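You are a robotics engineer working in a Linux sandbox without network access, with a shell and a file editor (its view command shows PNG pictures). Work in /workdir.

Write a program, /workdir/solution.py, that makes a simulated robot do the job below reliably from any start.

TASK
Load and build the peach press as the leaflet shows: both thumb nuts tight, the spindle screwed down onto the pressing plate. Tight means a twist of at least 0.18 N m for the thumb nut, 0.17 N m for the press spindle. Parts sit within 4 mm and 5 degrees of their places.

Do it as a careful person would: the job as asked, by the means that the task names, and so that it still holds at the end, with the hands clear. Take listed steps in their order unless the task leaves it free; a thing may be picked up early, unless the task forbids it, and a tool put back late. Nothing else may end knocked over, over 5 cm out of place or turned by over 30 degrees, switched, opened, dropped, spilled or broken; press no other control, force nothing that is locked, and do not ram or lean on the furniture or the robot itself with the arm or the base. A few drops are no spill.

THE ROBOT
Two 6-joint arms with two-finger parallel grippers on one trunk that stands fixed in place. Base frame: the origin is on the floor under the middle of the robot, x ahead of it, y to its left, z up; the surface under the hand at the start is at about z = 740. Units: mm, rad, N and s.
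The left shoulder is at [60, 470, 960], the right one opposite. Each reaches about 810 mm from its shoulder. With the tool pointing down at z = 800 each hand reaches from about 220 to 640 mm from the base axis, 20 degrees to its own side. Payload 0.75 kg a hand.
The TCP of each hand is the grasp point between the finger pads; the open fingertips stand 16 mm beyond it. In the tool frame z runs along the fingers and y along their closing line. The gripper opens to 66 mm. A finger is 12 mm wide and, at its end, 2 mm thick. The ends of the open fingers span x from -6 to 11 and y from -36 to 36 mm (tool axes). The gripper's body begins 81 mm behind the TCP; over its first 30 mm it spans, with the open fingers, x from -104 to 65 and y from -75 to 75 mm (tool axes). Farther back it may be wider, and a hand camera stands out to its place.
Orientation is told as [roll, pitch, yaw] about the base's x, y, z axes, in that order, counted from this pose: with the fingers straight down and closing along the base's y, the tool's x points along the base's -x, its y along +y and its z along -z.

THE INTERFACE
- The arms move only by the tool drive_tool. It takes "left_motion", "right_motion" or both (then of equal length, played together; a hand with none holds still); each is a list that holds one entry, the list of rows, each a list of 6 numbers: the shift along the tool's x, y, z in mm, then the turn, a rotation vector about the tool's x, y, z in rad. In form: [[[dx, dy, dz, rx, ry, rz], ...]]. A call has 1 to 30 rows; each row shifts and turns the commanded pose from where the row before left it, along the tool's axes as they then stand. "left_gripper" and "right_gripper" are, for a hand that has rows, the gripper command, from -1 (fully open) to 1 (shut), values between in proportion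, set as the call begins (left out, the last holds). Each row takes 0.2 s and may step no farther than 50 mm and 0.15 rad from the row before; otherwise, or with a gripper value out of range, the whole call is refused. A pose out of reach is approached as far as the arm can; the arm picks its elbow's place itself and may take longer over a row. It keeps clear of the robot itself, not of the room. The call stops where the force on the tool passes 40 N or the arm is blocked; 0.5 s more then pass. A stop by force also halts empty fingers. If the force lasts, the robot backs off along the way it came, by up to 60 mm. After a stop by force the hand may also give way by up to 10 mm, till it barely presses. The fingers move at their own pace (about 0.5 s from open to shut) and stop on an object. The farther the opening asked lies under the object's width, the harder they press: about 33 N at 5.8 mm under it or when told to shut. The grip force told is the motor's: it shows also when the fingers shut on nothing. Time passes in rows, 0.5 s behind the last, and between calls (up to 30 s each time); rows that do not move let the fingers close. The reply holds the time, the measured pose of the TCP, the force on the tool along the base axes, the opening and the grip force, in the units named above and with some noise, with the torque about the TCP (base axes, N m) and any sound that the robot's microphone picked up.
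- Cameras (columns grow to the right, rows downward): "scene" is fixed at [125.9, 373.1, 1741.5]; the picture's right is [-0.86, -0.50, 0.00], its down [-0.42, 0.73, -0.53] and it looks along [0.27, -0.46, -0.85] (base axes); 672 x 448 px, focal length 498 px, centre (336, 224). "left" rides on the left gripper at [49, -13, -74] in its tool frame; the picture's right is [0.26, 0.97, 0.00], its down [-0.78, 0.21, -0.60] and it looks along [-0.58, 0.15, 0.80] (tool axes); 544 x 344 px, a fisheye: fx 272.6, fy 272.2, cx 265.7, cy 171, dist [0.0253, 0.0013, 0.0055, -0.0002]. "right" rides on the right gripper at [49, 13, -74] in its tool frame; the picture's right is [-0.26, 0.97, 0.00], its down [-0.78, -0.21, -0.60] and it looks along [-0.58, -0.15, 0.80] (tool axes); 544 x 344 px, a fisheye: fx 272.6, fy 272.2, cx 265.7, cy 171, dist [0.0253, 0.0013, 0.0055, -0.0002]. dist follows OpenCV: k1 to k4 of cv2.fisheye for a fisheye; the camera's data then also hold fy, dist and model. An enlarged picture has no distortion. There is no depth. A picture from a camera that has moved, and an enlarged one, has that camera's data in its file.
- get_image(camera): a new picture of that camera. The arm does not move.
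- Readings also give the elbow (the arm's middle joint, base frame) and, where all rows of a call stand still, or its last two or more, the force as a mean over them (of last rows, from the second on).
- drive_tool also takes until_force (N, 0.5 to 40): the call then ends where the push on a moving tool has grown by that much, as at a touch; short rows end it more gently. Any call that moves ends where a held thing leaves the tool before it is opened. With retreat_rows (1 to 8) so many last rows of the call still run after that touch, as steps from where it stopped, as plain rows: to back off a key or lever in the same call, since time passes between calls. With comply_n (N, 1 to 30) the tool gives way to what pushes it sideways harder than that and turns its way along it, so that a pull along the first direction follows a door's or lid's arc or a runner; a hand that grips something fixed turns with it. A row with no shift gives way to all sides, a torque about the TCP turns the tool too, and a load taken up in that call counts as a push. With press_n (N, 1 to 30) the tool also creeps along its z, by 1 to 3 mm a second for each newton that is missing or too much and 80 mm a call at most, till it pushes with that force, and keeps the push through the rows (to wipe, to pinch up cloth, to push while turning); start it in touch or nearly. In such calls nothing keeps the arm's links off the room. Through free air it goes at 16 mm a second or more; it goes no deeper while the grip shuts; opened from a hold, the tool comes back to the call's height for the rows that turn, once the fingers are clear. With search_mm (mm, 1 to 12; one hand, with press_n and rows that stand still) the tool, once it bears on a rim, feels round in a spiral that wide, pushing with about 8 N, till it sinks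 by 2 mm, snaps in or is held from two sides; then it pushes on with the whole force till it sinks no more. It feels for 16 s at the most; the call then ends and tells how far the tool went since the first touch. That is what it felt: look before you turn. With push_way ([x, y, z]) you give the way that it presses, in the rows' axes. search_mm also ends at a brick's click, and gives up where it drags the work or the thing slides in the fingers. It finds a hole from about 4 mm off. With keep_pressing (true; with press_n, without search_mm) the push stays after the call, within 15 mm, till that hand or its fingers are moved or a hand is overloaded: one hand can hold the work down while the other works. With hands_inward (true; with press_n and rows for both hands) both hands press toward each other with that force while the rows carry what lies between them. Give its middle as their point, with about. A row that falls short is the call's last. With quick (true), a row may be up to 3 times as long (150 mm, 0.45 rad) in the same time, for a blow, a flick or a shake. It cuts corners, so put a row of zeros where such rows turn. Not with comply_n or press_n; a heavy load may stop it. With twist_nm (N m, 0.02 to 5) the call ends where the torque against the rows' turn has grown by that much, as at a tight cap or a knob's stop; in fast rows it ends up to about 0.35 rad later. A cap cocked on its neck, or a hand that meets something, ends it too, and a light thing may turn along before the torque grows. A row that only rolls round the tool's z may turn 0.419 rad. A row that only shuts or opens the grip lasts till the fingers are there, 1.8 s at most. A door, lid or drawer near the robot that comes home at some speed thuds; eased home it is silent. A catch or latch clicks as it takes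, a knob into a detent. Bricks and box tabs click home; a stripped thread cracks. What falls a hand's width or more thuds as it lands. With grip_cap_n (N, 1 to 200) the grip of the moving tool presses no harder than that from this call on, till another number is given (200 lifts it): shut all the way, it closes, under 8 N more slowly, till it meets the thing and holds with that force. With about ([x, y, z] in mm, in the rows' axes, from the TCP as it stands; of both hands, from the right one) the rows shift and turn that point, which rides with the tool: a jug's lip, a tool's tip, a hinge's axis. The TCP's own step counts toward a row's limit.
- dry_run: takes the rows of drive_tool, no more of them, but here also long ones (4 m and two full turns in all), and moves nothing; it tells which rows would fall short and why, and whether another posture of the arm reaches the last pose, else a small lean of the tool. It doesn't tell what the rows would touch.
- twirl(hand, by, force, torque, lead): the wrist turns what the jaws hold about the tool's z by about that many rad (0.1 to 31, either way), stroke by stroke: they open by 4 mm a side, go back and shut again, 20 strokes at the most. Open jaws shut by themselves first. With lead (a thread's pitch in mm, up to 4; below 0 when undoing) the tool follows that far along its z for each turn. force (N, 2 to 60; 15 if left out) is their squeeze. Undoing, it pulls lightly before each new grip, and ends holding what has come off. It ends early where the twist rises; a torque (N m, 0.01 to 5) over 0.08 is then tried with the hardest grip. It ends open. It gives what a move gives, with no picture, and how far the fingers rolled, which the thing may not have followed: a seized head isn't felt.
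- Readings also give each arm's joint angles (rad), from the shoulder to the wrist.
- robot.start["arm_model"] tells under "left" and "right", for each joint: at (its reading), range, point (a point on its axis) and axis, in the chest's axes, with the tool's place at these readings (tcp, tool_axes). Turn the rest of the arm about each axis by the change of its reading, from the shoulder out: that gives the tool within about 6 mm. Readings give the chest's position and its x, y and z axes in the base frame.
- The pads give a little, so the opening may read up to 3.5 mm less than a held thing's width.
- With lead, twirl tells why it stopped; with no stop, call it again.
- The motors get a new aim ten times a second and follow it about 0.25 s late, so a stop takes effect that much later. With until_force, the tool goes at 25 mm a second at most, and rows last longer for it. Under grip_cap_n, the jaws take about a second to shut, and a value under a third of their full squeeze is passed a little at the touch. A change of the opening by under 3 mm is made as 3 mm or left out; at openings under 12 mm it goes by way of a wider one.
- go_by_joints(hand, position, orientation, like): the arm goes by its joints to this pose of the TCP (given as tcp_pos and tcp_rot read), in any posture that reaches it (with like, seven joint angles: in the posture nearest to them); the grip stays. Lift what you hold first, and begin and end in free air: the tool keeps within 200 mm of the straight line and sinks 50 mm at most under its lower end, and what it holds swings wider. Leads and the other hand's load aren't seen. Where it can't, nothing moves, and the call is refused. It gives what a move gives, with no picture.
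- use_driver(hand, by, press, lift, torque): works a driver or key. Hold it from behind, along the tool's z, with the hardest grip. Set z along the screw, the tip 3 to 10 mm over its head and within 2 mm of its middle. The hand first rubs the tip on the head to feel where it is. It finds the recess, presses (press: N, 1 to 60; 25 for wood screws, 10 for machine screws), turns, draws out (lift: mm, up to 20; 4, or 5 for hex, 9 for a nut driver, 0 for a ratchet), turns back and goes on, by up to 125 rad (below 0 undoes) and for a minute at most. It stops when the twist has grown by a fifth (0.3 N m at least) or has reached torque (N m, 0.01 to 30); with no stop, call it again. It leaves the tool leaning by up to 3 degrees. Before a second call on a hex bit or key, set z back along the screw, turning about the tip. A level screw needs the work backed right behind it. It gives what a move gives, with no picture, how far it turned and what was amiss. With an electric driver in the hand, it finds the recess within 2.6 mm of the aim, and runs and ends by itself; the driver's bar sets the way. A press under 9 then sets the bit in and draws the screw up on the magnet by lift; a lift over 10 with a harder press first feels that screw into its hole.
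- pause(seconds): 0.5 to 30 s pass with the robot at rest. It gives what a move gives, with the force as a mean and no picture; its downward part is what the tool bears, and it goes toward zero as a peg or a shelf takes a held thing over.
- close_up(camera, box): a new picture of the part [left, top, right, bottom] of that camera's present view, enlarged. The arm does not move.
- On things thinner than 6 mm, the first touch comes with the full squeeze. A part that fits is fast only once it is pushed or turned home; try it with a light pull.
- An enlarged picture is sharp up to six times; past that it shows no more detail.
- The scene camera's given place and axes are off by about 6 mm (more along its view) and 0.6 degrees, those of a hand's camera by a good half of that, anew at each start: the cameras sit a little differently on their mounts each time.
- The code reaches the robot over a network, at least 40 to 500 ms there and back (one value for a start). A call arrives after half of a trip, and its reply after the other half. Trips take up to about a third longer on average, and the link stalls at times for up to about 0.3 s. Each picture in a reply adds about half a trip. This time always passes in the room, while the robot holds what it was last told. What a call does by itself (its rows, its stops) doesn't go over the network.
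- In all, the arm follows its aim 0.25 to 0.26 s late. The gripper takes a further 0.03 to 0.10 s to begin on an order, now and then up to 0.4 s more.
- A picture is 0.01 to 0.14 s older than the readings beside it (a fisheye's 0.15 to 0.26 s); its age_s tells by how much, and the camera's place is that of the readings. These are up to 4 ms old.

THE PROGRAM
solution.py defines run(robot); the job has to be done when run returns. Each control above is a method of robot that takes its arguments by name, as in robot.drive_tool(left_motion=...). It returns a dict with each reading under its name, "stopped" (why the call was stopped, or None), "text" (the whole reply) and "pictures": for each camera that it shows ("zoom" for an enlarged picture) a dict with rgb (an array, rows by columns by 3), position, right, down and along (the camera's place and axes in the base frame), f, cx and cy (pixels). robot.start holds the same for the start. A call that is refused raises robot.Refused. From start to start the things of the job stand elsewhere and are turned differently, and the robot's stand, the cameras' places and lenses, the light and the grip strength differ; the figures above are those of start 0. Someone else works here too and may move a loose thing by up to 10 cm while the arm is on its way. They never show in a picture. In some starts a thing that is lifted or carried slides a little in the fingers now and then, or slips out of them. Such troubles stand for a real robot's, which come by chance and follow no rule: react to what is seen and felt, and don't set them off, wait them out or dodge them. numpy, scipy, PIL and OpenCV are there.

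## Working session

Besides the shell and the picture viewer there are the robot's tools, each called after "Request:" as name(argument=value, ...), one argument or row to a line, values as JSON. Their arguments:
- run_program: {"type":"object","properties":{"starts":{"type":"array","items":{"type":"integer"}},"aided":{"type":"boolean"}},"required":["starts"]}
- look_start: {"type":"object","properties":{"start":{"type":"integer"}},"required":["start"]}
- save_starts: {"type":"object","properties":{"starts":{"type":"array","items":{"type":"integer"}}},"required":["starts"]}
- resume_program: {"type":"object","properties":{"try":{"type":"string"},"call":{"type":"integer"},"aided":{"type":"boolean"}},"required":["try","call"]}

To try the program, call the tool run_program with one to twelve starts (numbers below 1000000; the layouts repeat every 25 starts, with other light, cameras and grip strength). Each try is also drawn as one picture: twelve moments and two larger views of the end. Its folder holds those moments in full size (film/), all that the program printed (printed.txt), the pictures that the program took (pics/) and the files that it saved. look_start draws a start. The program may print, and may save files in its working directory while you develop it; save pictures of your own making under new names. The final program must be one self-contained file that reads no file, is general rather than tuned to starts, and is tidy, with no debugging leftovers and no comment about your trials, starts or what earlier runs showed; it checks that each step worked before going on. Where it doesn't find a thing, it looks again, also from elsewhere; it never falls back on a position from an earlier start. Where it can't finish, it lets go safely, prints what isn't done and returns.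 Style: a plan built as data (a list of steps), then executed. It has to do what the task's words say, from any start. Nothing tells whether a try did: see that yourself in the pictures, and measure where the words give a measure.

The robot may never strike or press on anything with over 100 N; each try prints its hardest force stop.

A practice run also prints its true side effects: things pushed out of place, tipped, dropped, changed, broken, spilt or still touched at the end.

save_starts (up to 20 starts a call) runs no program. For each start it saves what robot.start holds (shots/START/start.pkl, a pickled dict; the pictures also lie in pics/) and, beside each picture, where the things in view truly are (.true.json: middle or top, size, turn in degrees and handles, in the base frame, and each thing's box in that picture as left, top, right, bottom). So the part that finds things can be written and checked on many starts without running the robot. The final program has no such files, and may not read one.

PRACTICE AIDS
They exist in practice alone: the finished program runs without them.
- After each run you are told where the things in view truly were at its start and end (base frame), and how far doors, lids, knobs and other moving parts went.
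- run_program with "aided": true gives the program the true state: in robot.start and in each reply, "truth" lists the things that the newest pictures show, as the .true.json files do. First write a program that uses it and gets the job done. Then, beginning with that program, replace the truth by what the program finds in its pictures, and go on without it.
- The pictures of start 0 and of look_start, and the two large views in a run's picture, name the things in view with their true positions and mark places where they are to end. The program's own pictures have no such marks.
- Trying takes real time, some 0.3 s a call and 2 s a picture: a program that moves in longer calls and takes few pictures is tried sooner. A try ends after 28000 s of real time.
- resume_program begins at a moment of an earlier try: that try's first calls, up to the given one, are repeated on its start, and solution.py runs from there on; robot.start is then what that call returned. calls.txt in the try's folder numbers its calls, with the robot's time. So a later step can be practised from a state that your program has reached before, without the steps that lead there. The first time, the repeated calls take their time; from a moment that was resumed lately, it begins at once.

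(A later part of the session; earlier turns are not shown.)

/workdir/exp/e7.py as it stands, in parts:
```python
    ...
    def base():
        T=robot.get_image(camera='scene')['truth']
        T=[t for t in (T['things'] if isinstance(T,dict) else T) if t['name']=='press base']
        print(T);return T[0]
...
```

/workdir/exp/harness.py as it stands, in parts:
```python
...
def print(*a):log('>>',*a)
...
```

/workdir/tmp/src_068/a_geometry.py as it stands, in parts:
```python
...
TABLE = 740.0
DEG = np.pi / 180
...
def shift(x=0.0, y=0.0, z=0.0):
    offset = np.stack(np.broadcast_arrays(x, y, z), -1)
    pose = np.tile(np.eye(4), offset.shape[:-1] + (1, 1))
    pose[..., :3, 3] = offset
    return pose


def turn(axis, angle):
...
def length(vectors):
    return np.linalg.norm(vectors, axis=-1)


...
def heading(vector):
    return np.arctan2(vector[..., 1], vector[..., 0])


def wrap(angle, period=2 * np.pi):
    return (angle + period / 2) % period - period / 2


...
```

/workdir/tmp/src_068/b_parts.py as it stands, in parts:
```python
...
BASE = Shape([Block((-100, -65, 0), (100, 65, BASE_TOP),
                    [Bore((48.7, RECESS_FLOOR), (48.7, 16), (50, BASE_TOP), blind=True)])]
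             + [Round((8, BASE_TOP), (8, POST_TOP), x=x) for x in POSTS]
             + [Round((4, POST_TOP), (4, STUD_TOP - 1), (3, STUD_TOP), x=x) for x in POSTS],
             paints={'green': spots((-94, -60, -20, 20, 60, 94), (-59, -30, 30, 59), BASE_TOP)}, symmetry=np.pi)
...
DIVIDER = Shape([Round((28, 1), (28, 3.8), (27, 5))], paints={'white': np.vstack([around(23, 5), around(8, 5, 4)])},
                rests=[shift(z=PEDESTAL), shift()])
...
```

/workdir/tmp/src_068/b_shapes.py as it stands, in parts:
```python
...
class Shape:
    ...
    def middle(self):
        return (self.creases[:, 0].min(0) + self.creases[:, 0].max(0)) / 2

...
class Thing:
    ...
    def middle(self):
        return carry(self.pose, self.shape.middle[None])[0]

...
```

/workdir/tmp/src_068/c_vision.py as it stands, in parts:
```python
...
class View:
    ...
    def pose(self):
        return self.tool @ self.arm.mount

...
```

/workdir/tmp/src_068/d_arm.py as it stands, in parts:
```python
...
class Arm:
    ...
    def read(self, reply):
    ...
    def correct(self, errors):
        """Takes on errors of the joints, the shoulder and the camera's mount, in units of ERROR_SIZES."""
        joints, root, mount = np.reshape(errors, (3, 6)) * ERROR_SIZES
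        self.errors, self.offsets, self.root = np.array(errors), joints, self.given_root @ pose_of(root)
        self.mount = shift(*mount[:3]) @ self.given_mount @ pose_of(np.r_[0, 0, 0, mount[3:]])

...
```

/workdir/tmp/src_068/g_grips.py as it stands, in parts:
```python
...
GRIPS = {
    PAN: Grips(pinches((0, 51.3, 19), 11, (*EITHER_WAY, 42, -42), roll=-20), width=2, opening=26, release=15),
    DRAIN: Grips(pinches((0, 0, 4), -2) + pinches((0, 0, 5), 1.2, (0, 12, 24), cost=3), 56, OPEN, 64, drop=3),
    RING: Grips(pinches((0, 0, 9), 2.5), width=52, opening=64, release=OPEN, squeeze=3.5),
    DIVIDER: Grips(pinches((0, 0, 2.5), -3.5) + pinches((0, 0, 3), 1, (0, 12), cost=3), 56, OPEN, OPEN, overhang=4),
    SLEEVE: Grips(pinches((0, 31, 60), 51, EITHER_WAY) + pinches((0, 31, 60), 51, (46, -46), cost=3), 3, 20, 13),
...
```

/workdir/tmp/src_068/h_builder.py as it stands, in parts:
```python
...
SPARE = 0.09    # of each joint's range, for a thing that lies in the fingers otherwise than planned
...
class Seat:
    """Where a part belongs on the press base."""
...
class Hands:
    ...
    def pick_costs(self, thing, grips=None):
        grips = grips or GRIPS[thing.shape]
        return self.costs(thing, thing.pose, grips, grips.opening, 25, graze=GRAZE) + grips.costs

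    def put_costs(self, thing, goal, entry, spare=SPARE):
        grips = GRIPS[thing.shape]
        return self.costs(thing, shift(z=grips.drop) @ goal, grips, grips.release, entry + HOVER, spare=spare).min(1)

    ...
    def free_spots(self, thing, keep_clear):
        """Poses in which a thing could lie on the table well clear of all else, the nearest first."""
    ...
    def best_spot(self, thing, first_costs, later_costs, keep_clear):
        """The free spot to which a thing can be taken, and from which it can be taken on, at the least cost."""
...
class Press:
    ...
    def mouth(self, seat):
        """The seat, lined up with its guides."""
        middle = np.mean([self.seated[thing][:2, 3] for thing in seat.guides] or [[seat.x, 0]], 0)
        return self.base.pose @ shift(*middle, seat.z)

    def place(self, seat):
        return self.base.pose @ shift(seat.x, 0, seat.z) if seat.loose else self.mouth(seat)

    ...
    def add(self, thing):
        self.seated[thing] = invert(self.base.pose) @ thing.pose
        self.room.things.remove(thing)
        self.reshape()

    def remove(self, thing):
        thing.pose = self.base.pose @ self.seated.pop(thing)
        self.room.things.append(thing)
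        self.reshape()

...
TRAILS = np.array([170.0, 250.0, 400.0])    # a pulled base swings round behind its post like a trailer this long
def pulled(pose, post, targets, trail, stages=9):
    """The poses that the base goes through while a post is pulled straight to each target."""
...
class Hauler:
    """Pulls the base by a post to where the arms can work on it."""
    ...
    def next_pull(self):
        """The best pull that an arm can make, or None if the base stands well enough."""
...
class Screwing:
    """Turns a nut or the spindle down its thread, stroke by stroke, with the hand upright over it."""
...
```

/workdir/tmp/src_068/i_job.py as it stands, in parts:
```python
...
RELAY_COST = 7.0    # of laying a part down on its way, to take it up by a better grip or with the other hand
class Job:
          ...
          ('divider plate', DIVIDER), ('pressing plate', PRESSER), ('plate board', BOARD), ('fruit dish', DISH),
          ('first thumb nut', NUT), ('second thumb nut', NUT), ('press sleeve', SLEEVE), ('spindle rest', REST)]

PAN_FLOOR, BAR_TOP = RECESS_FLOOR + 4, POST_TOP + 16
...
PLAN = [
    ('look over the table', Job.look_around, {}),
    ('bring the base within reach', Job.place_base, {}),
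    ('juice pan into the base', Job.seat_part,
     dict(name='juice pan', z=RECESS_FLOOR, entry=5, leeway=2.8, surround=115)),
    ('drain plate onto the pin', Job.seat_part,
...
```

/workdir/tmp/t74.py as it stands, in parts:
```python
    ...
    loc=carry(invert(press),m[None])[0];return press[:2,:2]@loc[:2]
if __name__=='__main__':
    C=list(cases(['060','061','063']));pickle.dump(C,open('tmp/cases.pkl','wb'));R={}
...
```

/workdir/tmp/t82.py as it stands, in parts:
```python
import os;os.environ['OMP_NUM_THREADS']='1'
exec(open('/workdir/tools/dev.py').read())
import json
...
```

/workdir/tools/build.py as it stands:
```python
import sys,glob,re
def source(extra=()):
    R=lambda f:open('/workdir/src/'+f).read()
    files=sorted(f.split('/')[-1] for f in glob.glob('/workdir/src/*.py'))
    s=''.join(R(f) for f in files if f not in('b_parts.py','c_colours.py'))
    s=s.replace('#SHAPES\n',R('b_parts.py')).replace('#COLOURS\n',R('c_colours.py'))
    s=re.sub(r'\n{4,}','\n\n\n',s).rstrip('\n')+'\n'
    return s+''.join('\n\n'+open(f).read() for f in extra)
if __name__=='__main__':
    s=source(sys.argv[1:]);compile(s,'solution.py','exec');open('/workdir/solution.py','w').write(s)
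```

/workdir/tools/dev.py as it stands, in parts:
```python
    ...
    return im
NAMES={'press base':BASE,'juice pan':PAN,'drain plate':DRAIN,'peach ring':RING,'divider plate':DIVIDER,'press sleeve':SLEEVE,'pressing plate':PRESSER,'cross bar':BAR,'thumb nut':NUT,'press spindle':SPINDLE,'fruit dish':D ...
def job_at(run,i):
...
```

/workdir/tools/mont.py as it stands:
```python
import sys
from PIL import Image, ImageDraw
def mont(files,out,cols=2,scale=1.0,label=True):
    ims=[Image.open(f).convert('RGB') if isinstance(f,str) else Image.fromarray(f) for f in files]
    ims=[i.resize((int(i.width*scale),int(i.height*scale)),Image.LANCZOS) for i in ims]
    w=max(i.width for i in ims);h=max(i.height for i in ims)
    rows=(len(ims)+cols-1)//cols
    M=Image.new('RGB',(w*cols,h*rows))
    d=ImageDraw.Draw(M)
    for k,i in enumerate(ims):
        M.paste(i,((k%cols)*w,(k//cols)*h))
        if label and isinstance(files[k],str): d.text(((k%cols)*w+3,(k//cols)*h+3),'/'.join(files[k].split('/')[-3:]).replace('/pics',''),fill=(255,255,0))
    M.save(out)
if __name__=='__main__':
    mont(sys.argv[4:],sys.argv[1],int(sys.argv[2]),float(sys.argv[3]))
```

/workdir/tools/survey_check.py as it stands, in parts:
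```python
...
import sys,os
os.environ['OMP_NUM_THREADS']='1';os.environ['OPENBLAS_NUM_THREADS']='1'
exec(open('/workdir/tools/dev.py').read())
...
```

View /workdir/runs/068_start133/film.png

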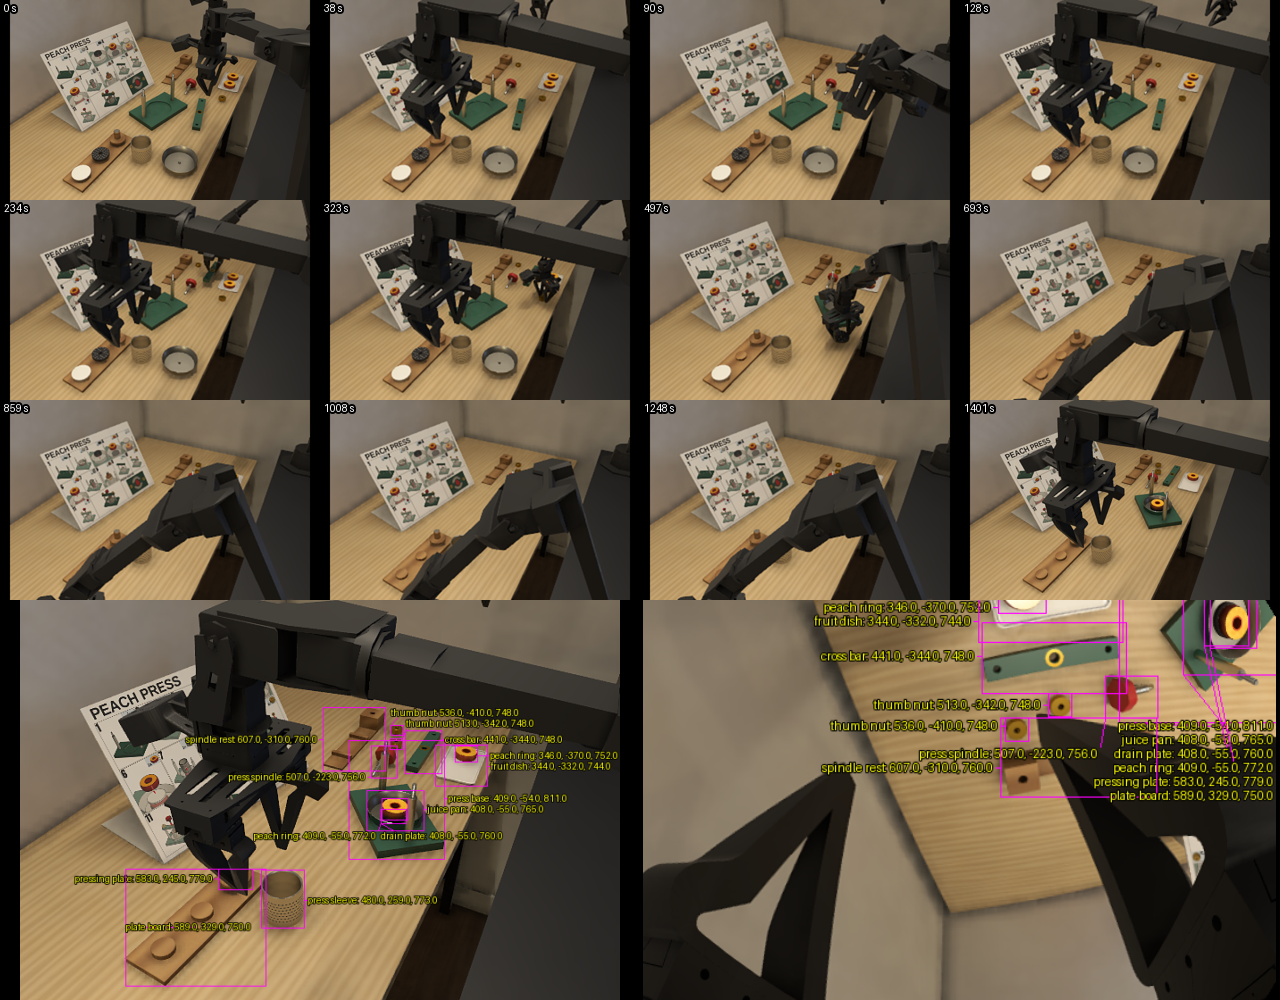

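```bash
cd /workdir && cat src/e_room.py; cat > tmp/t84.py <<'E'
exec(open('/workdir/tools/dev.py').read())
job=job_at('060_start58',5);N=job.named
print(job.base.pose[:3,3],heading(job.base.pose[:3,0])/DEG,[t.name for t in job.press.seated],[a.shoulder for a in job.arms])
def put(n,x,y,yaw=None):
    t=N[n];t.pose=shift(x-t.middle[0],y-t.middle[1])@t.pose
    if yaw is not None:t.pose=shift(x,y,t.pose[2,3])@turn('z',yaw*DEG)
for k,t in N.items():print(k,t.middle)
put('cross bar',441,-344,91);put('first thumb nut',513,-342);put('second thumb nut',536,-410);put('press spindle',507,-223)
th=N['divider plate'];g=GRIPS[DIVIDER]
for x,y,yaw in ((409,-54,130),(409,-54,140),(400,-40,130),(380,-54,130),(409,-54,90),(409,-54,0)):
    job.base.pose=shift(x,y,TABLE)@turn('z',yaw*DEG);seat=Seat(th,z=PAN_FLOOR+24)
    pick=job.hands.pick_costs(th).min(1)
    for spare in(SPARE,.01):
        pc=job.hands.put_costs(th,job.press.mouth(seat),0,spare)+g.sight_costs
        print(x,y,yaw,spare,'put L',pc[0],'R',pc[1].min(),'direct',(pick+pc).min())
print('pick',pick)
E
python tmp/t84.py
```

```text
# ---------------------------------------------------------------- room to move

# Cuts through a finger along the tool's z: (z, least x, greatest x, thickness).
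FINGER = [(14.5, -3, 8, 3), (11, -4.5, 9.5, 4.5), (6, -6, 11, 6.5), (0, -8, 13, 9), (-9, -12, 16, 13),
          (-19, -16, 19, 18), (-31, -21, 22, 22), (-45, -27, 27, 27), (-60, -27, 27, 28)]


def hand_spheres(opening):
    """Spheres (x, y, z, radius) that fill the gripper, the fingertips first and with the least to spare."""
    spheres = [(x, side * (opening + thick) / 2, z, thick / 2) for z, low, high, thick in FINGER for side in (-1, 1)
               for x in (low + thick / 2, (low + high) / 2, high - thick / 2)]
    spheres += [(x, y, -83, 15) for x in (-9, 9) for y in range(-66, 67, 22)]
    spheres += [(48, y, -82, 20) for y in (-18, 0, 18)]
    spheres += [(x, y, -114, 24) for x in (-102, -84) for y in (-13, 13)]
    spheres += [(0, 0, z, 33) for z in (-140, -170, -200)] + [(-20, 0, -110, 30), (-60, 0, -114, 27)]
    spheres = np.array(spheres, float)
    spheres[:, 3] += np.interp(spheres[:, 2], [-80, -20, 5], [4, 1.5, 0])
    return spheres


TIP_SPHERES = 36
UPPER_ARM_SPHERES = np.array([(0, 0, 0, 55), (ELBOW_OFFSET, 0, 0, 50)])
FOREARM_SPHERES = np.array([(0, 0, -back, 34) for back in range(0, 241, 40)], float)


def arm_spheres(arm, joints, hand):
    """The centres and the radii of the spheres of a hand and of its arm."""
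    links = list(zip(arm.frames(joints), (UPPER_ARM_SPHERES, FOREARM_SPHERES, hand)))[::-1]
    return (np.concatenate([carry(frame, spheres[:, :3]) for frame, spheres in links], -2),
            np.concatenate([spheres[:, 3] for _, spheres in links]))


class Room:
    """The table and all that is known to stand on it."""

    def __init__(self, arms, things):
        self.arms, self.things = arms, things
        self.front, self.right = 300.0, -610.0
        self.floor = TABLE + 265

    def others(self, *left_out):
        return [thing for thing in self.things if thing.pose is not None and thing not in left_out]

    def resting_places(self, thing, low, high, raised):
        """The places in a rectangle where a thing could lie: on the table beside the others, or on top of them."""
        places, others = patch(thing.shape, low, high, TABLE), self.others(thing)
        margin = 0.3 * min(thing.shape.radius, 30)
        if raised:
            levels = spots([0], [0], 0) + np.arange(150, 0, -4)[:, None] * [0, 0, 1]
            borne = gap_to(others, places[:, None] + levels, margin) < margin
            return (places + levels[borne.argmax(1)] - [0, 0, margin - 2])[borne.any(1)]
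        parts = [other for other in others if thing.shape in GRIPS and other.shape not in TRAYS]
        parts += [Thing('', BEHIND_LEAFLET, other.pose) for other in others if other.shape is LEAFLET]
        return places[gap_to(parts, places + [0, 0, 8], margin) > margin]

    def bears(self, thing, pose):
        """Whether a thing in a pose touches the table or another thing."""
        points = carry(pose, thing.shape.creases[:, 0])
        return min(points[:, 2].min() - TABLE, gap_to(self.others(thing), points, 6).min()) < 6

    def bed(self, thing):
        """Slides a thing along the line of sight onto what bears it, as one picture tells distance poorly."""
        shape, others = thing.shape, self.others(thing)
        rest = min(thing.rests, key=lambda pose: (round(abs(lean(pose) - lean(thing.pose)) / 0.4), pose[2, 3]))
        if shape not in GRIPS or abs(lean(rest) - lean(thing.pose)) > 0.08 + shape.wobble:
            return
        column = shift(*thing.middle[:2], TABLE + np.arange(PEDESTAL) + 0.5)[:, :3, 3]
        ground = TABLE + sum((tray.distance(column) < 0).sum() for tray in others if tray.shape in (DISH, BOARD))
        points = carry(thing.pose, shape.creases[::3, 0])
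        if (shape.wobble < 0.02 and ground > TABLE) or all(other.distance(points).min() > 4 for other in others):
            axis, pivot = unit(np.cross([0, 0, 1], thing.pose[:3, 2])), shift(*thing.middle)
            levelled = pivot @ pose_of(np.r_[0, 0, 0, axis * (lean(rest) - lean(thing.pose))]) @ invert(pivot)
            sight = thing.middle - thing.seen_from
            height = ground + carry(rest, shape.middle[None])[0, 2] - thing.middle[2]
            if abs(height) < 25:
                thing.pose = shift(*sight * height / sight[2]) @ levelled @ thing.pose
        elif lean(rest) < 0.1:
            backs = shift(*np.outer(unit(thing.seen_from - thing.middle), np.arange(0, 6, 0.5)))
            sunk = np.min([other.distance(carry(backs, points)).min(1) for other in others], 0)
            thing.pose = backs[np.minimum(sunk, 0).argmax()] @ thing.pose

    @contextmanager
    def minding(self, arm, joints):
        """Counts an arm that stands still in a posture among the things."""
        spheres = np.column_stack(arm_spheres(arm, joints, hand_spheres(arm.opening)))
        self.things.append(Thing('arm', Shape([Balls(spheres)]), shift()))
        try:
            yield
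        finally:
            self.things.pop()

    def gaps(self, arm, joints, opening=None, left_out=()):
        """How far each of an arm's spheres is from all else; with no opening given, the hand is taken as it is."""
        hand = hand_spheres(arm.opening if opening is None else opening)
        if opening is None and arm.held:
            load = carry(arm.in_hand, arm.held.shape.creases[::3, 0])
            hand, left_out = np.vstack([hand, np.c_[load, np.zeros(len(load))]]), [arm.held, *left_out]
        centres, radii = arm_spheres(arm, joints, hand)
        x, y, z = np.moveaxis(centres, -1, 0)
        trunk = corner_distance(x - 178, z - 828)
        column = corner_distance(np.hypot(x - arm.shoulder[0], y - arm.shoulder[1]) - 110, z - 900)
        things = gap_to(self.others(*left_out), centres, radii + 30)
        least = np.minimum.reduce([z - self.floor, y - self.right + 20, trunk, column, things])
        return np.minimum(least - radii, 30.0)

    def clearance(self, arm, joints, opening=None, left_out=()):
        return self.gaps(arm, joints, opening, left_out).min(-1)

    def way_up(self, arm, joints, extra):
        """The postures straight up from one, to `extra` mm over where the hand is in the open, if the arm can."""
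        path = arm.solve(shift(z=np.arange(0, 241, 10)) @ arm.tool(joints))
        gaps = self.clearance(arm, path)
        fine = (joint_margin(path) > -0.1) & (gaps > min(gaps[0] - 1, 5))
        fine[1:] &= np.abs(np.diff(path, axis=0)).max(1) < 0.2
        fine[0] = True
        path, gaps = path[np.minimum.accumulate(fine)], gaps[np.minimum.accumulate(fine)]
        return path[:np.argmax(np.minimum(gaps, 19)) + 1 + extra // 10]

    def arc(self, arm, start, goal):
        """A way through the joint angles, raised at the shoulder by as much as it takes to be clear."""
        share = np.linspace(0, 1, 61)[:, None]
        ends = self.clearance(arm, np.array([start, goal])) - 2
        for lift in np.array([0, 2, 4, 7, 10, 14, 20, 30, 42, 56]) * DEG:
            for wait in (0.0, 0.15, 0.25) if lift else (0.0,):
                progress = np.clip((share - wait) / (1 - 2 * wait), 0, 1)
                path = start + (goal - start) * (3 - 2 * progress) * progress ** 2
                path[:, 1:2] -= lift * np.sin(np.pi / 2 * np.minimum(4 * np.minimum(share, 1 - share), 1))
                places = arm.tool(path)[:, :3, 3]
                needed = np.minimum(ends[0] + 0.1 * length(places - places[0]),
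                                    ends[1] + 0.1 * length(places - places[-1]))
                if path[:, 1].min() > JOINT_LOW[1] and (self.clearance(arm, path) >= np.minimum(needed, 22)).all():
                    return path[1:]
        return None

    def way(self, arm, goal, headroom):
        """The three legs of a way to a posture: straight up into the open, across, and straight down."""
        first = [int(np.clip(TABLE + 60 + headroom - arm.tool(end)[2, 3], 0, headroom)) for end in (arm.joints, goal)]
        for extra_up, extra_down in (first, (0, 0), (30, 30), (0, 80), (80, 0), (80, 80), (160, 160)):
            up, down = self.way_up(arm, arm.joints, extra_up), self.way_up(arm, goal, extra_down)[::-1]
            across = self.arc(arm, up[-1], down[0])
            if across is not None:
                return up[1:], across, down[1:]
        return None

    def travel(self, arm, goal, must=True):
        """Takes the arm to a posture, a load on a low way; after a stop it goes on higher and more slowly."""
        for headroom, pace in ((0, 30) if arm.held else (40, 42), (80, 18), (240, 12)):
            legs = self.way(arm, goal, headroom)
            if legs is None:
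                break
            if not arm.aim_known:
                arm.take_aim()
            if all(arm.follow(leg, min(pace, limit)) for leg, limit in zip(legs, (15, pace, 12)) if len(leg)):
                return True
            print(f'The {arm.side} arm was stopped on its way.')
        if must:
            raise Trouble(f'the {arm.side} arm has no clear way')
        return False

    def park(self, arm):
        posture = arm.solve(shift(*arm.shoulder + [320, 0, 125]) @ DOWN)
        if np.abs(arm.joints - posture).max() > 0.1:
            self.travel(arm, posture)

    def make_way(self, arm):
        for other in self.arms:
            if other is not arm:
                self.park(other)
[400.4  -64.13 739.86] 136.1891610735916 ['juice pan', 'drain plate', 'first peach ring'] [array([ 60., 470., 960.]), array([  60., -470.,  960.])]
press base [400.22 -64.27 811.36]
leaflet [768.06  25.65 872.08]
cross bar [386.29 103.31 748.  ]
first peach ring [399.13 -65.89 771.83]
second peach ring [ 346.45 -379.39  751.  ]
press spindle [ 517.29 -238.53  756.2 ]
juice pan [399.89 -63.62 764.94]
drain plate [400.72 -63.42 759.66]
divider plate [606.65 403.01 763.  ]
pressing plate [593.61 231.44 778.5 ]
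plate board [599.41 318.64 750.41]
fruit dish [ 345.21 -342.24  742.53]
first thumb nut [ 536.5  -422.06  748.5 ]
second thumb nut [ 455.45 -248.16  748.5 ]
press sleeve [490.34 246.76 773.  ]
spindle rest [ 609.07 -322.93  760.03]
409 -54 130 0.09 put L [ inf  inf  inf 1.95  inf  inf  inf  inf  inf  inf  inf  inf  inf 1.79] R 0.9906981555993852 direct 2.693032064877083
409 -54 130 0.01 put L [ inf  inf 2.91 1.95  inf  inf  inf  inf  inf  inf  inf  inf 2.81 1.79] R 0.9906981555993852 direct 2.693032064877083
409 -54 140 0.09 put L [ inf  inf  inf 1.95  inf  inf 2.59 1.91 3.85 1.64  inf  inf  inf 1.82] R 0.9976794726073618 direct 2.690442609501527
409 -54 140 0.01 put L [ inf  inf 2.6  1.95  inf  inf 2.59 1.91 3.85 1.64  inf  inf 2.47 1.82] R 0.9976794726073618 direct 2.690442609501527
400 -40 130 0.09 put L [ inf  inf 2.01 1.32  inf  inf 2.73 2.05  inf  inf  inf  inf 1.89 1.18] R 0.9895167993401337 direct 2.0668131956951115
400 -40 130 0.01 put L [ inf  inf 2.01 1.32  inf  inf 2.73 2.05 4.01 1.8   inf  inf 1.89 1.18] R 0.9895167993401337 direct 2.0668131956951115
380 -54 130 0.09 put L [ inf  inf 2.01 1.33  inf  inf 2.59 1.91 3.9  1.7   inf  inf 1.89 1.18] R 0.9837016967493539 direct 2.073904990487262
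380 -54 130 0.01 put L [ inf  inf 2.01 1.33  inf  inf 2.59 1.91 3.9  1.7   inf  inf 1.89 1.18] R 0.9837016967493539 direct 2.073904990487262
409 -54 90 0.09 put L [ inf  inf 2.37  inf  inf 1.85 1.74 1.3  3.38 1.34  inf  inf 2.23  inf] R 0.9752382659694813 direct 2.5758223451443705
409 -54 90 0.01 put L [ inf  inf 2.37  inf 1.99 1.85 1.74 1.3  3.38 1.34  inf  inf 2.23  inf] R 0.9752382659694813 direct 2.5758223451443705
409 -54 0 0.09 put L [ inf  inf 2.36 2.02 1.24 1.17 1.39 0.98 3.11 1.03  inf  inf 2.22 1.85] R 0.9784566573791681 direct 2.1402426477832126
409 -54 0 0.01 put L [ inf  inf 2.36 2.02 1.24 1.17 1.39 0.98 3.11 1.03  inf  inf 2.22 1.85] R 0.9784566573791681 direct 2.1402426477832126
pick [[0.61 0.61 0.68 0.74 0.96 0.97 1.3  1.28 1.74 1.89 3.59 3.59 3.66 3.72]
 [ inf  inf  inf  inf  inf  inf  inf  inf  inf  inf  inf  inf  inf  inf]]
```

```bash
cd /workdir && cat > tmp/t85.py <<'E'
import os;os.environ['OMP_NUM_THREADS']='1'
exec(open('/workdir/tools/dev.py').read())
import multiprocessing as mp
def table(i):
    job=job_at('060_start58',i+(0));N=job.named
    title,act,d=PLAN[i+(i>=8)] if False else PLAN[i]
    d=dict(d);th=N[d.pop('name')];d['guides']=[N[k] for k in d.get('guides',())];seat=Seat(th,**d);g=GRIPS[th.shape]
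    for t in list(job.room.things):
        if t not in(job.base,th):job.room.things.remove(t)
    arm=job.arms[0];arm.correct(np.zeros_like(arm.errors));job.hands.arms=[arm];out=title+'\n'
    for far in range(590,701,10):
        out+=f'{far} '
        for rel in (0,10,20,30,45,60,90,120,135,150,160,170):
            az=-56*DEG;job.base.pose=shift(*arm.shoulder[:2]+far*np.array([np.cos(az),np.sin(az)]),TABLE)@turn('z',az+rel*DEG)
            c=(job.hands.put_costs(th,job.press.mouth(seat),seat.entry,SPARE)+g.sight_costs+g.slant_costs+g.costs).min()
            out+='%5.1f'%c
        out+='\n'
    return out
with mp.Pool(2) as p:
    for r in p.imap(table,[2,3,4,5,6,7,9,10]):print(r,flush=True)
E
time python tmp/t85.py
```

```text
juice pan into the base
590   0.9  0.8  0.8  0.7  0.7  0.7  0.9  0.7  0.7  0.7  0.8  0.8
600   1.0  0.8  0.8  0.7  0.7  0.7  0.8  0.7  0.7  0.7  0.8  0.8
610   1.1  0.8  0.8  0.8  0.7  0.7  0.8  0.7  0.7  0.8  0.8  0.8
620   1.2  0.9  0.8  0.8  0.7  0.7  0.7  0.7  0.7  0.8  0.8  0.9
630   1.3  1.0  0.8  0.8  0.7  0.7  0.7  0.7  0.7  0.8  0.8  1.0
640   1.4  1.2  0.9  0.8  0.8  0.7  0.7  0.7  0.8  0.8  0.9  1.2
650   1.6  1.3  1.0  0.8  0.8  0.7  0.7  0.7  0.8  0.8  1.0  1.3
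660   2.1  1.4  1.2  0.9  0.8  0.7  0.7  0.7  0.8  0.9  1.2  1.4
670   inf  1.6  1.3  1.1  0.8  0.8  0.7  0.8  0.8  1.1  1.3  1.6
680   2.1  1.7  1.3  1.2  0.9  0.9  0.8  0.9  0.9  1.2  1.3  1.7
690   inf  1.8  1.5  1.3  1.1  1.0  0.9  1.0  1.1  1.3  1.5  1.8
700   inf  2.1  1.8  1.5  1.3  1.1  1.1  1.1  1.3  1.5  1.8  2.1

drain plate onto the pin
590   1.5  1.5  1.6  1.7  1.9  1.5  1.7  1.6  2.0  1.8  1.7  1.6
600   1.6  1.6  1.7  2.0  1.9  1.6  1.9  1.7  2.0  2.0  1.8  1.7
610   1.7  1.7  2.1  5.1  1.9  1.7  5.0  1.8  2.0  5.1  2.1  1.8
620   2.1  1.9  inf  5.4  2.0  2.1  5.0  2.1  2.1  5.4  inf  2.0
630   inf  inf  inf  inf  5.1  4.9  5.0  4.9  5.1  inf  inf  5.4
640   inf  inf  inf  inf  5.4  5.0  5.0  5.0  5.4  inf  inf  inf
650   inf  inf  inf  inf  inf  5.2  5.2  5.2  inf  inf  inf  inf
660   inf  inf  inf  inf  inf  inf  5.3  inf  inf  inf  inf  inf
670   inf  inf  inf  inf  inf  inf  inf  inf  inf  inf  inf  inf
680   inf  inf  inf  inf  inf  inf  inf  inf  inf  inf  inf  inf
690   inf  inf  inf  inf  inf  inf  inf  inf  inf  inf  inf  inf
700   inf  inf  inf  inf  inf  inf  inf  inf  inf  inf  inf  inf

first peach ring
590   1.3  1.3  1.4  1.5  1.5  1.3  1.5  1.3  1.5  1.5  1.4  1.3
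600   1.4  1.4  1.5  1.6  1.5  1.4  1.7  1.4  1.5  1.6  1.5  1.4
610   1.5  1.5  1.9  1.8  1.5  1.5  1.6  1.5  1.5  1.8  1.8  1.5
620   1.8  1.7  2.9  2.1  1.6  1.5  1.6  1.5  1.6  2.1  3.0  1.7
630   inf  2.1  3.1  2.8  1.8  1.6  1.6  1.6  1.8  2.8  3.1  2.1
640   inf  inf  3.2  2.9  2.0  1.7  1.6  1.7  2.0  2.9  3.2  inf
650   inf  inf  inf  3.0  2.1  1.8  1.8  1.8  2.1  3.0  inf  inf
660   inf  inf  inf  3.1  3.1  1.9  2.0  1.9  3.1  3.1  inf  inf
670   inf  inf  inf  inf  3.1  2.1  2.4  2.1  3.1  inf  inf  inf
680   inf  inf  inf  inf  3.1  2.3  2.4  2.3  3.1  inf  inf  inf
690   inf  inf  inf  inf  3.2  3.2  2.4  3.2  3.2  inf  inf  inf
700   inf  inf  inf  inf  inf  4.0  4.0  4.0  inf  inf  inf  inf

divider plate
590   1.3  1.3  1.3  1.3  1.4  1.3  1.3  1.3  1.4  1.3  1.3  1.2
600   1.3  1.3  1.4  1.5  1.4  1.3  1.5  1.3  1.4  1.5  1.4  1.3
610   1.4  1.4  1.7  1.6  1.4  1.4  1.4  1.4  1.4  1.6  1.7  1.4
620   1.7  1.6  2.2  1.8  1.5  1.4  1.4  1.4  1.5  1.8  2.2  1.6
630   5.0  2.0  2.4  2.1  1.6  1.4  1.4  1.4  1.6  2.1  2.4  2.0
640   inf  inf  2.6  2.3  1.7  1.6  1.4  1.6  1.7  2.3  2.7  inf
650   inf  inf  inf  2.4  1.9  1.6  1.5  1.6  1.9  2.4  inf  inf
660   inf  inf  inf  2.6  2.2  1.7  1.7  1.7  2.2  2.6  inf  inf
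670   inf  inf  inf  2.8  2.4  1.8  2.1  1.8  2.4  2.8  inf  inf
680   inf  inf  inf  inf  2.6  2.1  2.2  2.1  2.6  inf  inf  inf
690   inf  inf  inf  inf  2.6  2.3  2.2  2.3  2.6  inf  inf  inf
700   inf  inf  inf  inf  inf  3.4  2.6  3.4  inf  inf  inf  inf

second peach ring
590   1.0  1.0  1.0  1.1  1.3  1.0  1.1  1.0  1.3  1.1  1.0  1.0
600   1.0  1.0  1.1  1.3  1.3  1.0  1.3  1.0  1.3  1.3  1.1  1.0
610   1.1  1.1  1.4  1.4  1.4  1.1  1.3  1.1  1.4  1.4  1.4  1.1
620   1.5  1.3  1.8  1.7  1.4  1.4  1.3  1.4  1.4  1.7  1.8  1.3
630   1.9  1.8  2.3  2.0  1.5  1.4  1.3  1.4  1.5  2.0  2.3  1.8
640   inf  inf  2.5  2.1  1.6  1.4  1.3  1.4  1.6  2.1  2.5  inf
650   inf  inf  2.8  2.3  1.8  1.5  1.4  1.5  1.8  2.3  2.8  inf
660   inf  inf  inf  2.5  2.1  1.6  1.6  1.6  2.1  2.5  inf  inf
670   inf  inf  inf  2.7  2.2  1.7  2.0  1.7  2.2  2.7  inf  inf
680   inf  inf  inf  inf  2.4  2.0  2.1  2.0  2.4  inf  inf  inf
690   inf  inf  inf  inf  2.5  2.1  2.1  2.1  2.5  inf  inf  inf
700   inf  inf  inf  inf  2.7  2.3  2.5  2.3  2.7  inf  inf  inf

sleeve over the stack
590   0.9  0.9  0.8  0.8  0.7  0.7  0.7  0.7  0.7  0.8  0.8  0.9
600   1.1  0.9  0.8  0.8  0.8  0.9  0.9  0.9  0.8  0.8  0.8  0.9
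610   1.2  1.1  0.9  0.8  0.8  0.9  0.9  0.9  0.8  0.8  0.9  1.1
620   1.2  1.2  1.1  0.9  0.8  0.9  0.9  0.9  0.8  0.9  1.1  1.2
630   1.3  1.3  1.3  1.1  1.0  1.0  1.0  1.0  0.9  1.1  1.3  1.3
640   1.5  1.6  1.6  1.3  1.2  1.3  1.3  1.3  1.2  1.3  1.6  1.6
650   2.2  2.3  2.1  1.6  1.4  1.3  1.4  1.3  1.4  1.6  2.0  2.3
660   inf  6.2  2.4  2.1  1.4  1.3  1.4  1.3  1.4  2.1  2.5  6.3
670   inf  inf  3.0  2.3  1.6  1.4  1.4  1.4  1.6  2.4  3.0  inf
680   inf  inf  6.1  2.7  2.0  1.6  1.5  1.6  2.0  2.8  6.1  inf
690   inf  inf  inf  5.9  2.5  1.9  1.7  1.9  2.6  5.9  inf  inf
700   inf  inf  inf  6.1  3.2  2.6  2.1  2.5  3.3  6.1  inf  inf

pressing plate into the sleeve
590   0.9  0.8  0.8  0.8  0.8  0.8  0.8  0.8  0.8  0.8  0.8  0.8
600   0.9  0.8  0.8  0.8  0.8  0.8  0.8  0.8  0.8  0.8  0.9  0.8
610   1.1  1.0  1.1  1.0  0.9  1.0  0.9  1.0  0.9  1.0  1.1  1.0
620   1.3  1.3  1.3  1.1  1.0  1.0  0.9  1.0  1.0  1.1  1.3  1.3
630   1.5  1.3  1.3  1.3  1.1  1.0  0.9  1.0  1.1  1.3  1.3  1.3
640   1.5  1.3  1.3  1.3  1.2  1.1  0.9  1.1  1.2  1.3  1.3  1.3
650   1.6  1.4  1.4  1.4  1.3  1.2  1.0  1.2  1.3  1.4  1.4  1.4
660   1.8  1.9  1.6  1.7  1.4  1.4  1.2  1.4  1.4  1.7  1.7  1.9
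670   2.2  2.5  2.3  1.8  1.5  1.4  1.4  1.4  1.5  1.8  2.3  2.4
680   2.6  2.7  2.4  2.1  1.8  1.5  1.5  1.5  1.8  2.1  2.5  2.6
690   2.8  3.1  2.8  2.3  2.0  1.7  1.7  1.7  2.0  2.3  2.9  3.0
700   3.2  inf  3.4  2.5  2.2  2.1  2.1  2.1  2.2  2.5  inf  inf

cross bar onto the studs
590   0.6  0.6  0.6  0.6  0.7  1.0  inf  1.0  0.7  0.6  0.6  0.6
600   0.6  0.6  0.6  0.7  0.9  1.1  inf  1.1  0.9  0.7  0.6  0.6
610   0.7  0.8  0.8  0.9  1.1  1.2  inf  1.2  1.1  0.9  0.8  0.8
620   1.1  1.1  1.1  1.1  1.1  1.5  inf  1.5  1.1  1.1  1.1  1.1
630   1.2  1.2  1.1  1.1  1.1  1.7  inf  1.7  1.1  1.1  1.1  1.2
640   1.2  1.2  1.1  1.1  1.3  2.2  inf  2.2  1.3  1.1  1.1  1.2
650   1.2  1.2  1.1  1.1  1.5  3.5  inf  3.5  1.5  1.1  1.1  1.2
660   1.2  1.2  1.1  1.3  1.6  inf  inf  inf  1.6  1.3  1.1  1.2
670   1.4  1.4  1.4  1.5  1.9  inf  inf  inf  1.9  1.5  1.4  1.4
680   1.9  2.0  1.6  1.5  2.9  inf  inf  inf  2.9  1.5  1.6  2.0
690   2.1  1.9  1.5  1.7  3.5  inf  inf  inf  3.5  1.7  1.5  1.9
700   2.4  1.9  1.6  2.1  6.3  inf  inf  inf  6.3  2.1  1.6  1.9

real	0m13.308s
user	0m20.802s
sys	0m1.652s
```

```bash
cd /workdir && cat > tools/dry.py <<'E'
# dry.py [layouts] : plays the planner (pulls, relays, seats) on recorded surveys without the robot
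import os,sys;os.environ['OMP_NUM_THREADS']='1';os.environ['OPENBLAS_NUM_THREADS']='1'
exec(open('/workdir/tools/dev.py').read())
import multiprocessing as mp,lib
RUNS={}
for f in sorted(glob.glob('/workdir/runs/0[4-9]*/state1.pkl')):RUNS[int(f.split('start')[1].split('/')[0])%25]=f.split('/')[-2]
def pulls(job,trail,rng,out):
    h=Hauler(job.hands,job.base)
    for _ in range(10):
        p=h.next_pull()
        if p is None:return
        post,target,things,arm,wrist=p
        if things:
            t=things[0];way=[Thing('',BASE,pose) for tr in TRAILS for pose in pulled(job.base.pose,post,target[None],tr)[0]]
            c,spot,_=job.hands.best_spot(t,job.hands.pick_costs(t).min(1),np.zeros((2,len(GRIPS[t.shape].tools))),way)
            if spot is None or not np.isfinite(c):out.append('a!');return
            t.pose=spot;out.append('a')
        else:job.base.pose=pulled(job.base.pose,post,target[None]+rng.normal(size=2)*4,trail)[0,-1];out.append('p')
def costs(job,seat):
    t=seat.thing;pick,g=job.hands.pick_costs(t).min(1),GRIPS[t.shape];spot=None
    for spare,dem in((SPARE,g.sight_costs+g.slant_costs),(.01,g.sight_costs)):
        put=job.hands.put_costs(t,job.press.mouth(seat),seat.entry,spare)+dem;d,r=(pick+put).min(),np.inf
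        if d>RELAY_COST:r,spot,_=job.hands.best_spot(t,pick,put,());r+=RELAY_COST
        if np.isfinite(min(d,r)):break
    return d,r,spot,put,pick
def one(a):
    L,trail=a;job=job_at(RUNS[L],1);N=job.named;out=[];rng=np.random.default_rng(int(trail));pulls(job,trail,rng,out)
    b=job.base.pose;sh=np.array([x.shoulder for x in job.arms]);far=length(b[:2,3]-sh[:,:2])
    rel=abs(wrap(heading(b[:3,0])-heading(b[:3,3]-sh[0]),np.pi))/DEG
    s=f'{L:2d} {trail:.0f} front {job.room.front:.0f} {"".join(out):8s} ({b[0,3]:.0f},{b[1,3]:4.0f}) L{far[0]:.0f}/{rel:2.0f} R{far[1]:.0f} |'
    for title,act,d in PLAN[2:14]:
        if act is Job.centre_ring:continue
        d=dict(d);t=N[d.pop('name')];d['guides']=[N[k] for k in d.get('guides',())];seat=Seat(t,**d)
        dd,r,spot,put,pick=costs(job,seat)
        k='X' if not np.isfinite(put).any() else 'U' if not np.isfinite(pick).any() else f'{dd:.0f}' if dd<r else f'R{r:.0f}' if np.isfinite(r) else 'H'
        t.pose=job.press.place(seat)
        if seat.thread:
            try:Screwing(job.hands,job.press,t,seat.thread)
            except Trouble:k+='!'
        s+=f' {k:>3s}';job.press.add(t)
    return s
if __name__=='__main__':
    Ls=list(map(int,sys.argv[1:])) or sorted(RUNS)
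    with mp.Pool(2) as p:
        for r in p.imap(one,[(L,t) for L in Ls for t in (170.,400.)]):print(r,flush=True)
E
time timeout 575 python tools/dry.py | tee tmp/dry_old.txt
```

```text
 0 170 front 264 pp       (395,-101) L662/34 R499 |   2 R17   2   4   2   2   3   1   1   2   4
 0 400 front 264 p        (398, -94) L657/50 R505 |   1 R17   2   4   2   2   3   1   1   2   4
 1 170 front 224 aapp     (352, -91) L632/70 R479 |   1   6   2   2   2   2   2   1   1   3   2
 1 400 front 224 aapp     (352, -96) L637/57 R474 |   1   6   2   2   2   2   2   1   1   3   2
 2 170 front 184 p        (323, -23) L559/40 R518 |   1   2   2   2   2   1   1   3   1   1   2
 2 400 front 184 p        (314, -52) L581/32 R490 |   1   2   2   2   2   1   1   3   1   1   2
 3 170 front 184          (378,-107) L659/12 R483 |   1 R15   2 R15   2   4   2   7   1   2   3
 3 400 front 184          (378,-107) L659/12 R483 |   1 R15   2 R15   2   4   2   7   1   2   3
 4 170 front 176 p        (328, -91) L622/60 R464 |   2   3   2   2   2   1   2   1   1   1   2
 4 400 front 176 p        (326,-102) L631/64 R454 |   1   6   2   2   2   1   2   1   1   1   2
 5 170 front 164 p        (299, -81) L600/74 R457 |   2   2   2   2   2   1   1   1   1   3   3
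 5 400 front 164 p        (295, -95) L612/74 R443 |   2   3   2   2   2   1   2   1   1   3   3
 6 170 front 228 ap       (380,  61) L519/67 R620 |   1   2   2   2   2   1   1   2   2   3   2
 6 400 front 228 app      (370,  84) L495/80 R634 |   2   2 R12   2   3   1   1   2 R12   3   3
 7 170 front 272 pp       (387, -93) L652/56 R499 |   1   6   2   2   2   2   3 R14   1   3   4
 7 400 front 272 pp       (408, -99) L667/53 R509 |   1 R15   2   3   2   2   3 R14   1   3   4
 8 170 front 252 aaapp    (385, -69) L630/21 R516 |   2 R17   2   3   2   2   2   2   1   1   2
 8 400 front 252 aaap     (356,-122) L662/13 R457 |   2 R16   2 R16   2   4   3   2   1   1   2
 9 170 front 164 p        (301, -31) L556/51 R501 |   1   2   2   2   2   1   1   1   1   1   2
 9 400 front 164 p        (297, -53) L574/57 R480 |   1   2   2   2   2   1   1   1   1   1   2
10 170 front 168          (319,-133) L656/76 R425 |   1   6   2   2   2   2   2   U   1   1   4
10 400 front 168          (319,-133) L656/76 R425 |   1   6   2   2   2   2   2   U   1   1   4
11 170 front 232 aapp     (375,-119) L669/72 R472 |   1 R15   2   3   2   2   2   1   1   1   2
11 400 front 232 aapp     (371,-112) L660/76 R475 |   1   6   2   2   2   2   2   1   1   1   2
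12 170 front 180          (309,-135) L655/63 R417 |   1   6   2   2   2   2   2 R13   2   2   3
12 400 front 180          (309,-135) L655/63 R417 |   1   6   2   2   2   2   2 R13   2   2   3
13 170 front 224 appp     (333,-106) L638/41 R455 |   2 R15   2   3   2   2   2  15   1   1   3
13 400 front 224 app      (379,-101) L654/55 R488 |   1 R15   2   2   2   2   2  14   2   1   3
14 170 front 232 p        (390, -52) L618/27 R532 |   1   6   2   2   2   1   2   1   1   1   4
14 400 front 232 p        (339,-104) L638/12 R461 |   2 R15   2 R15   2   2   2   1   1   1   4
15 170 front 172 pp       (301, -20) L546/45 R510 |   1   2   2   2   2   1   1   1   1   2   3
15 400 front 172 p        (302, -40) L565/42 R493 |   1   2   2   2   2   1   1   1   1   2   3
16 170 front 228 ap       (396, -67) L634/14 R525 |   2 R16   2   6   2   2   2   1   1 R13   3
16 400 front 228 ap       (357,-104) L646/14 R471 |   2 R16   2 R16   2   3   2   1   1 R13   3
17 170 front 176 aaap     (333,-132) L661/81 R435 |   1   6   2   2   2   2   2   3   1   1   3
17 400 front 176 aaap     (300,-120) L637/48 R425 |   1   6   2   3   2   2   2   3   1   1   4
18 170 front 236 ap       (433,-243) L805/79 R437 |   1 R14   2 R14   2 R10   2   1   1   2   2
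18 400 front 236 ap       (430,-253) L812/83 R429 |   1 R14   2 R14   2 R10   2   1   1   2   2
19 170 front 232 ap       (361, 117) L464/11 R660 |   1   2   3   2   2   1   2   U R12   2   3
19 400 front 232 ap       (373, 112) L475/ 1 R661 |   1   2   3   2   2   1   2   U   3   2   3
22 170 front 232 ap       (363,-101) L646/50 R478 |   1   6   2   2   2   2   2   1   1   1   2
22 400 front 232 ap       (360,-119) L661/49 R462 |   1 R15   2   3   2   2   2   1   1   1   2
real	3m57.063s
user	7m3.621s
sys	0m29.664s
```

```bash
cd /workdir && cat > tmp/t86.py <<'E'
import sys;sys.argv=sys.argv[:1]
exec(open('/workdir/tools/dry.py').read().split("if __name__")[0])
job=job_at('060_start58',5);N=job.named
def put(n,x,y,yaw=None):
    x+=10;y-=10
    t=N[n];t.pose=shift(x-t.middle[0],y-t.middle[1])@t.pose
    if yaw is not None:t.pose=shift(x,y,t.pose[2,3])@turn('z',yaw*DEG)
put('cross bar',441,-344,91);put('first thumb nut',513,-342);put('second thumb nut',536,-410);put('press spindle',507,-223)
th=N['divider plate'];g=GRIPS[DIVIDER];print(job.room.front)
for x,y,yaw in ((409,-54,130),(414,-59,130),(419,-64,130),(424,-69,130)):
  for front in (252,260,270):
    job.room.front=front
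    job.base.pose=shift(x,y,TABLE)@turn('z',yaw*DEG);seat=Seat(th,z=PAN_FLOOR+24)
    d,r,spot,pc,pick=costs(job,seat);print(x,y,front,d,r,None if spot is None else spot[:2,3])
sp=job.hands.free_spots(th,());sp=sp[length(sp[:,:2,3]-[60,-470])<720]
for s in sp:
    if length(s[:2,3]-[60,470])<720:
        print(s[:2,3],length(s[:2,3]-[60,-470]).round(),job.hands.put_costs(th,shift(z=4)@s,0)[0].min(),job.hands.costs(th,s,g,g.opening,25).min(1)[1])
E
python tmp/t86.py; python tools/mont.py tmp/m1.png 6 0.4 $(ls runs/068_start133/pics/*png | awk -F/ '{n=$4+0; if(n>=293 && n<510) print}' | head -30)
```

```text
252.0
409 -54 252 2.693032064877083 inf None
409 -54 260 2.693032064877083 inf None
409 -54 270 2.693032064877083 inf None
414 -59 252 inf 15.960426080778278 [317. 103.]
414 -59 260 inf 16.26155898729504 [325. 103.]
414 -59 270 inf 16.625697905958152 [335. 103.]
419 -64 252 inf 15.673025211439404 [317.  68.]
419 -64 260 inf 15.711208833192263 [325.  68.]
419 -64 270 inf 16.32379234420452 [335. 103.]
424 -69 252 inf 15.393930452247451 [317.  68.]
424 -69 260 inf 15.495913571662985 [325.  68.]
424 -69 270 inf 15.879066960000424 [335.  68.]
[440. 138.] 717.0 0.6325223240055712 [inf inf inf inf inf inf inf inf inf inf inf inf inf inf]
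[475. 103.] 707.0 0.6129118360620833 [inf inf inf inf inf inf inf inf inf inf inf inf inf inf]
[370. 173.] 714.0 0.6093497553359744 [inf inf inf inf inf inf inf inf inf inf inf inf inf inf]
[405. 138.] 699.0 0.6092773835318197 [inf inf inf inf inf inf inf inf inf inf inf inf inf inf]
[440. 103.] 688.0 0.6117933797323369 [inf inf inf inf inf inf inf inf inf inf inf inf inf inf]
[510.  68.] 701.0 0.7427243764416035 [inf inf inf inf inf inf inf inf inf inf inf inf inf inf]
[370. 138.] 682.0 0.6079736312876847 [inf inf inf inf inf inf inf inf inf inf inf inf inf inf]
[335. 173.] 699.0 0.6080531186228242 [inf inf inf inf inf inf inf inf inf inf inf inf inf inf]
[475.  68.] 679.0 0.6367019158840875 [inf inf inf inf inf inf inf inf inf inf inf inf inf inf]
[545.  33.] 699.0 1.0618555224486759 [inf inf inf inf inf inf inf inf inf inf inf inf inf inf]
[335. 138.] 667.0 0.6133164792364809 [inf inf inf inf inf inf inf inf inf inf inf inf inf inf]
[370. 103.] 651.0 0.6138713687421371 [inf inf inf inf inf inf inf inf inf inf inf inf inf inf]
[510.  33.] 675.0 0.8457807611559885 [inf inf inf inf inf inf inf inf inf inf inf inf inf inf]
[335. 103.] 636.0 0.6268108079722529 [ inf  inf  inf  inf  inf  inf  inf  inf  inf  inf  inf  inf 1.98 2.11]
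[580.  -2.] 700.0 inf [inf inf inf inf inf inf inf inf inf inf inf inf inf inf]
[545.  -2.] 674.0 1.2088104364829872 [inf inf inf inf inf inf inf inf inf inf inf inf inf inf]
[335.  68.] 604.0 0.6930315180296202 [ inf  inf  inf  inf  inf  inf  inf  inf  inf  inf  inf  inf 1.53 1.64]
[ 335. -177.] 402.0 inf [ inf  inf  inf  inf  inf  inf  inf  inf  inf  inf 0.71 0.71 0.8  0.78]
```

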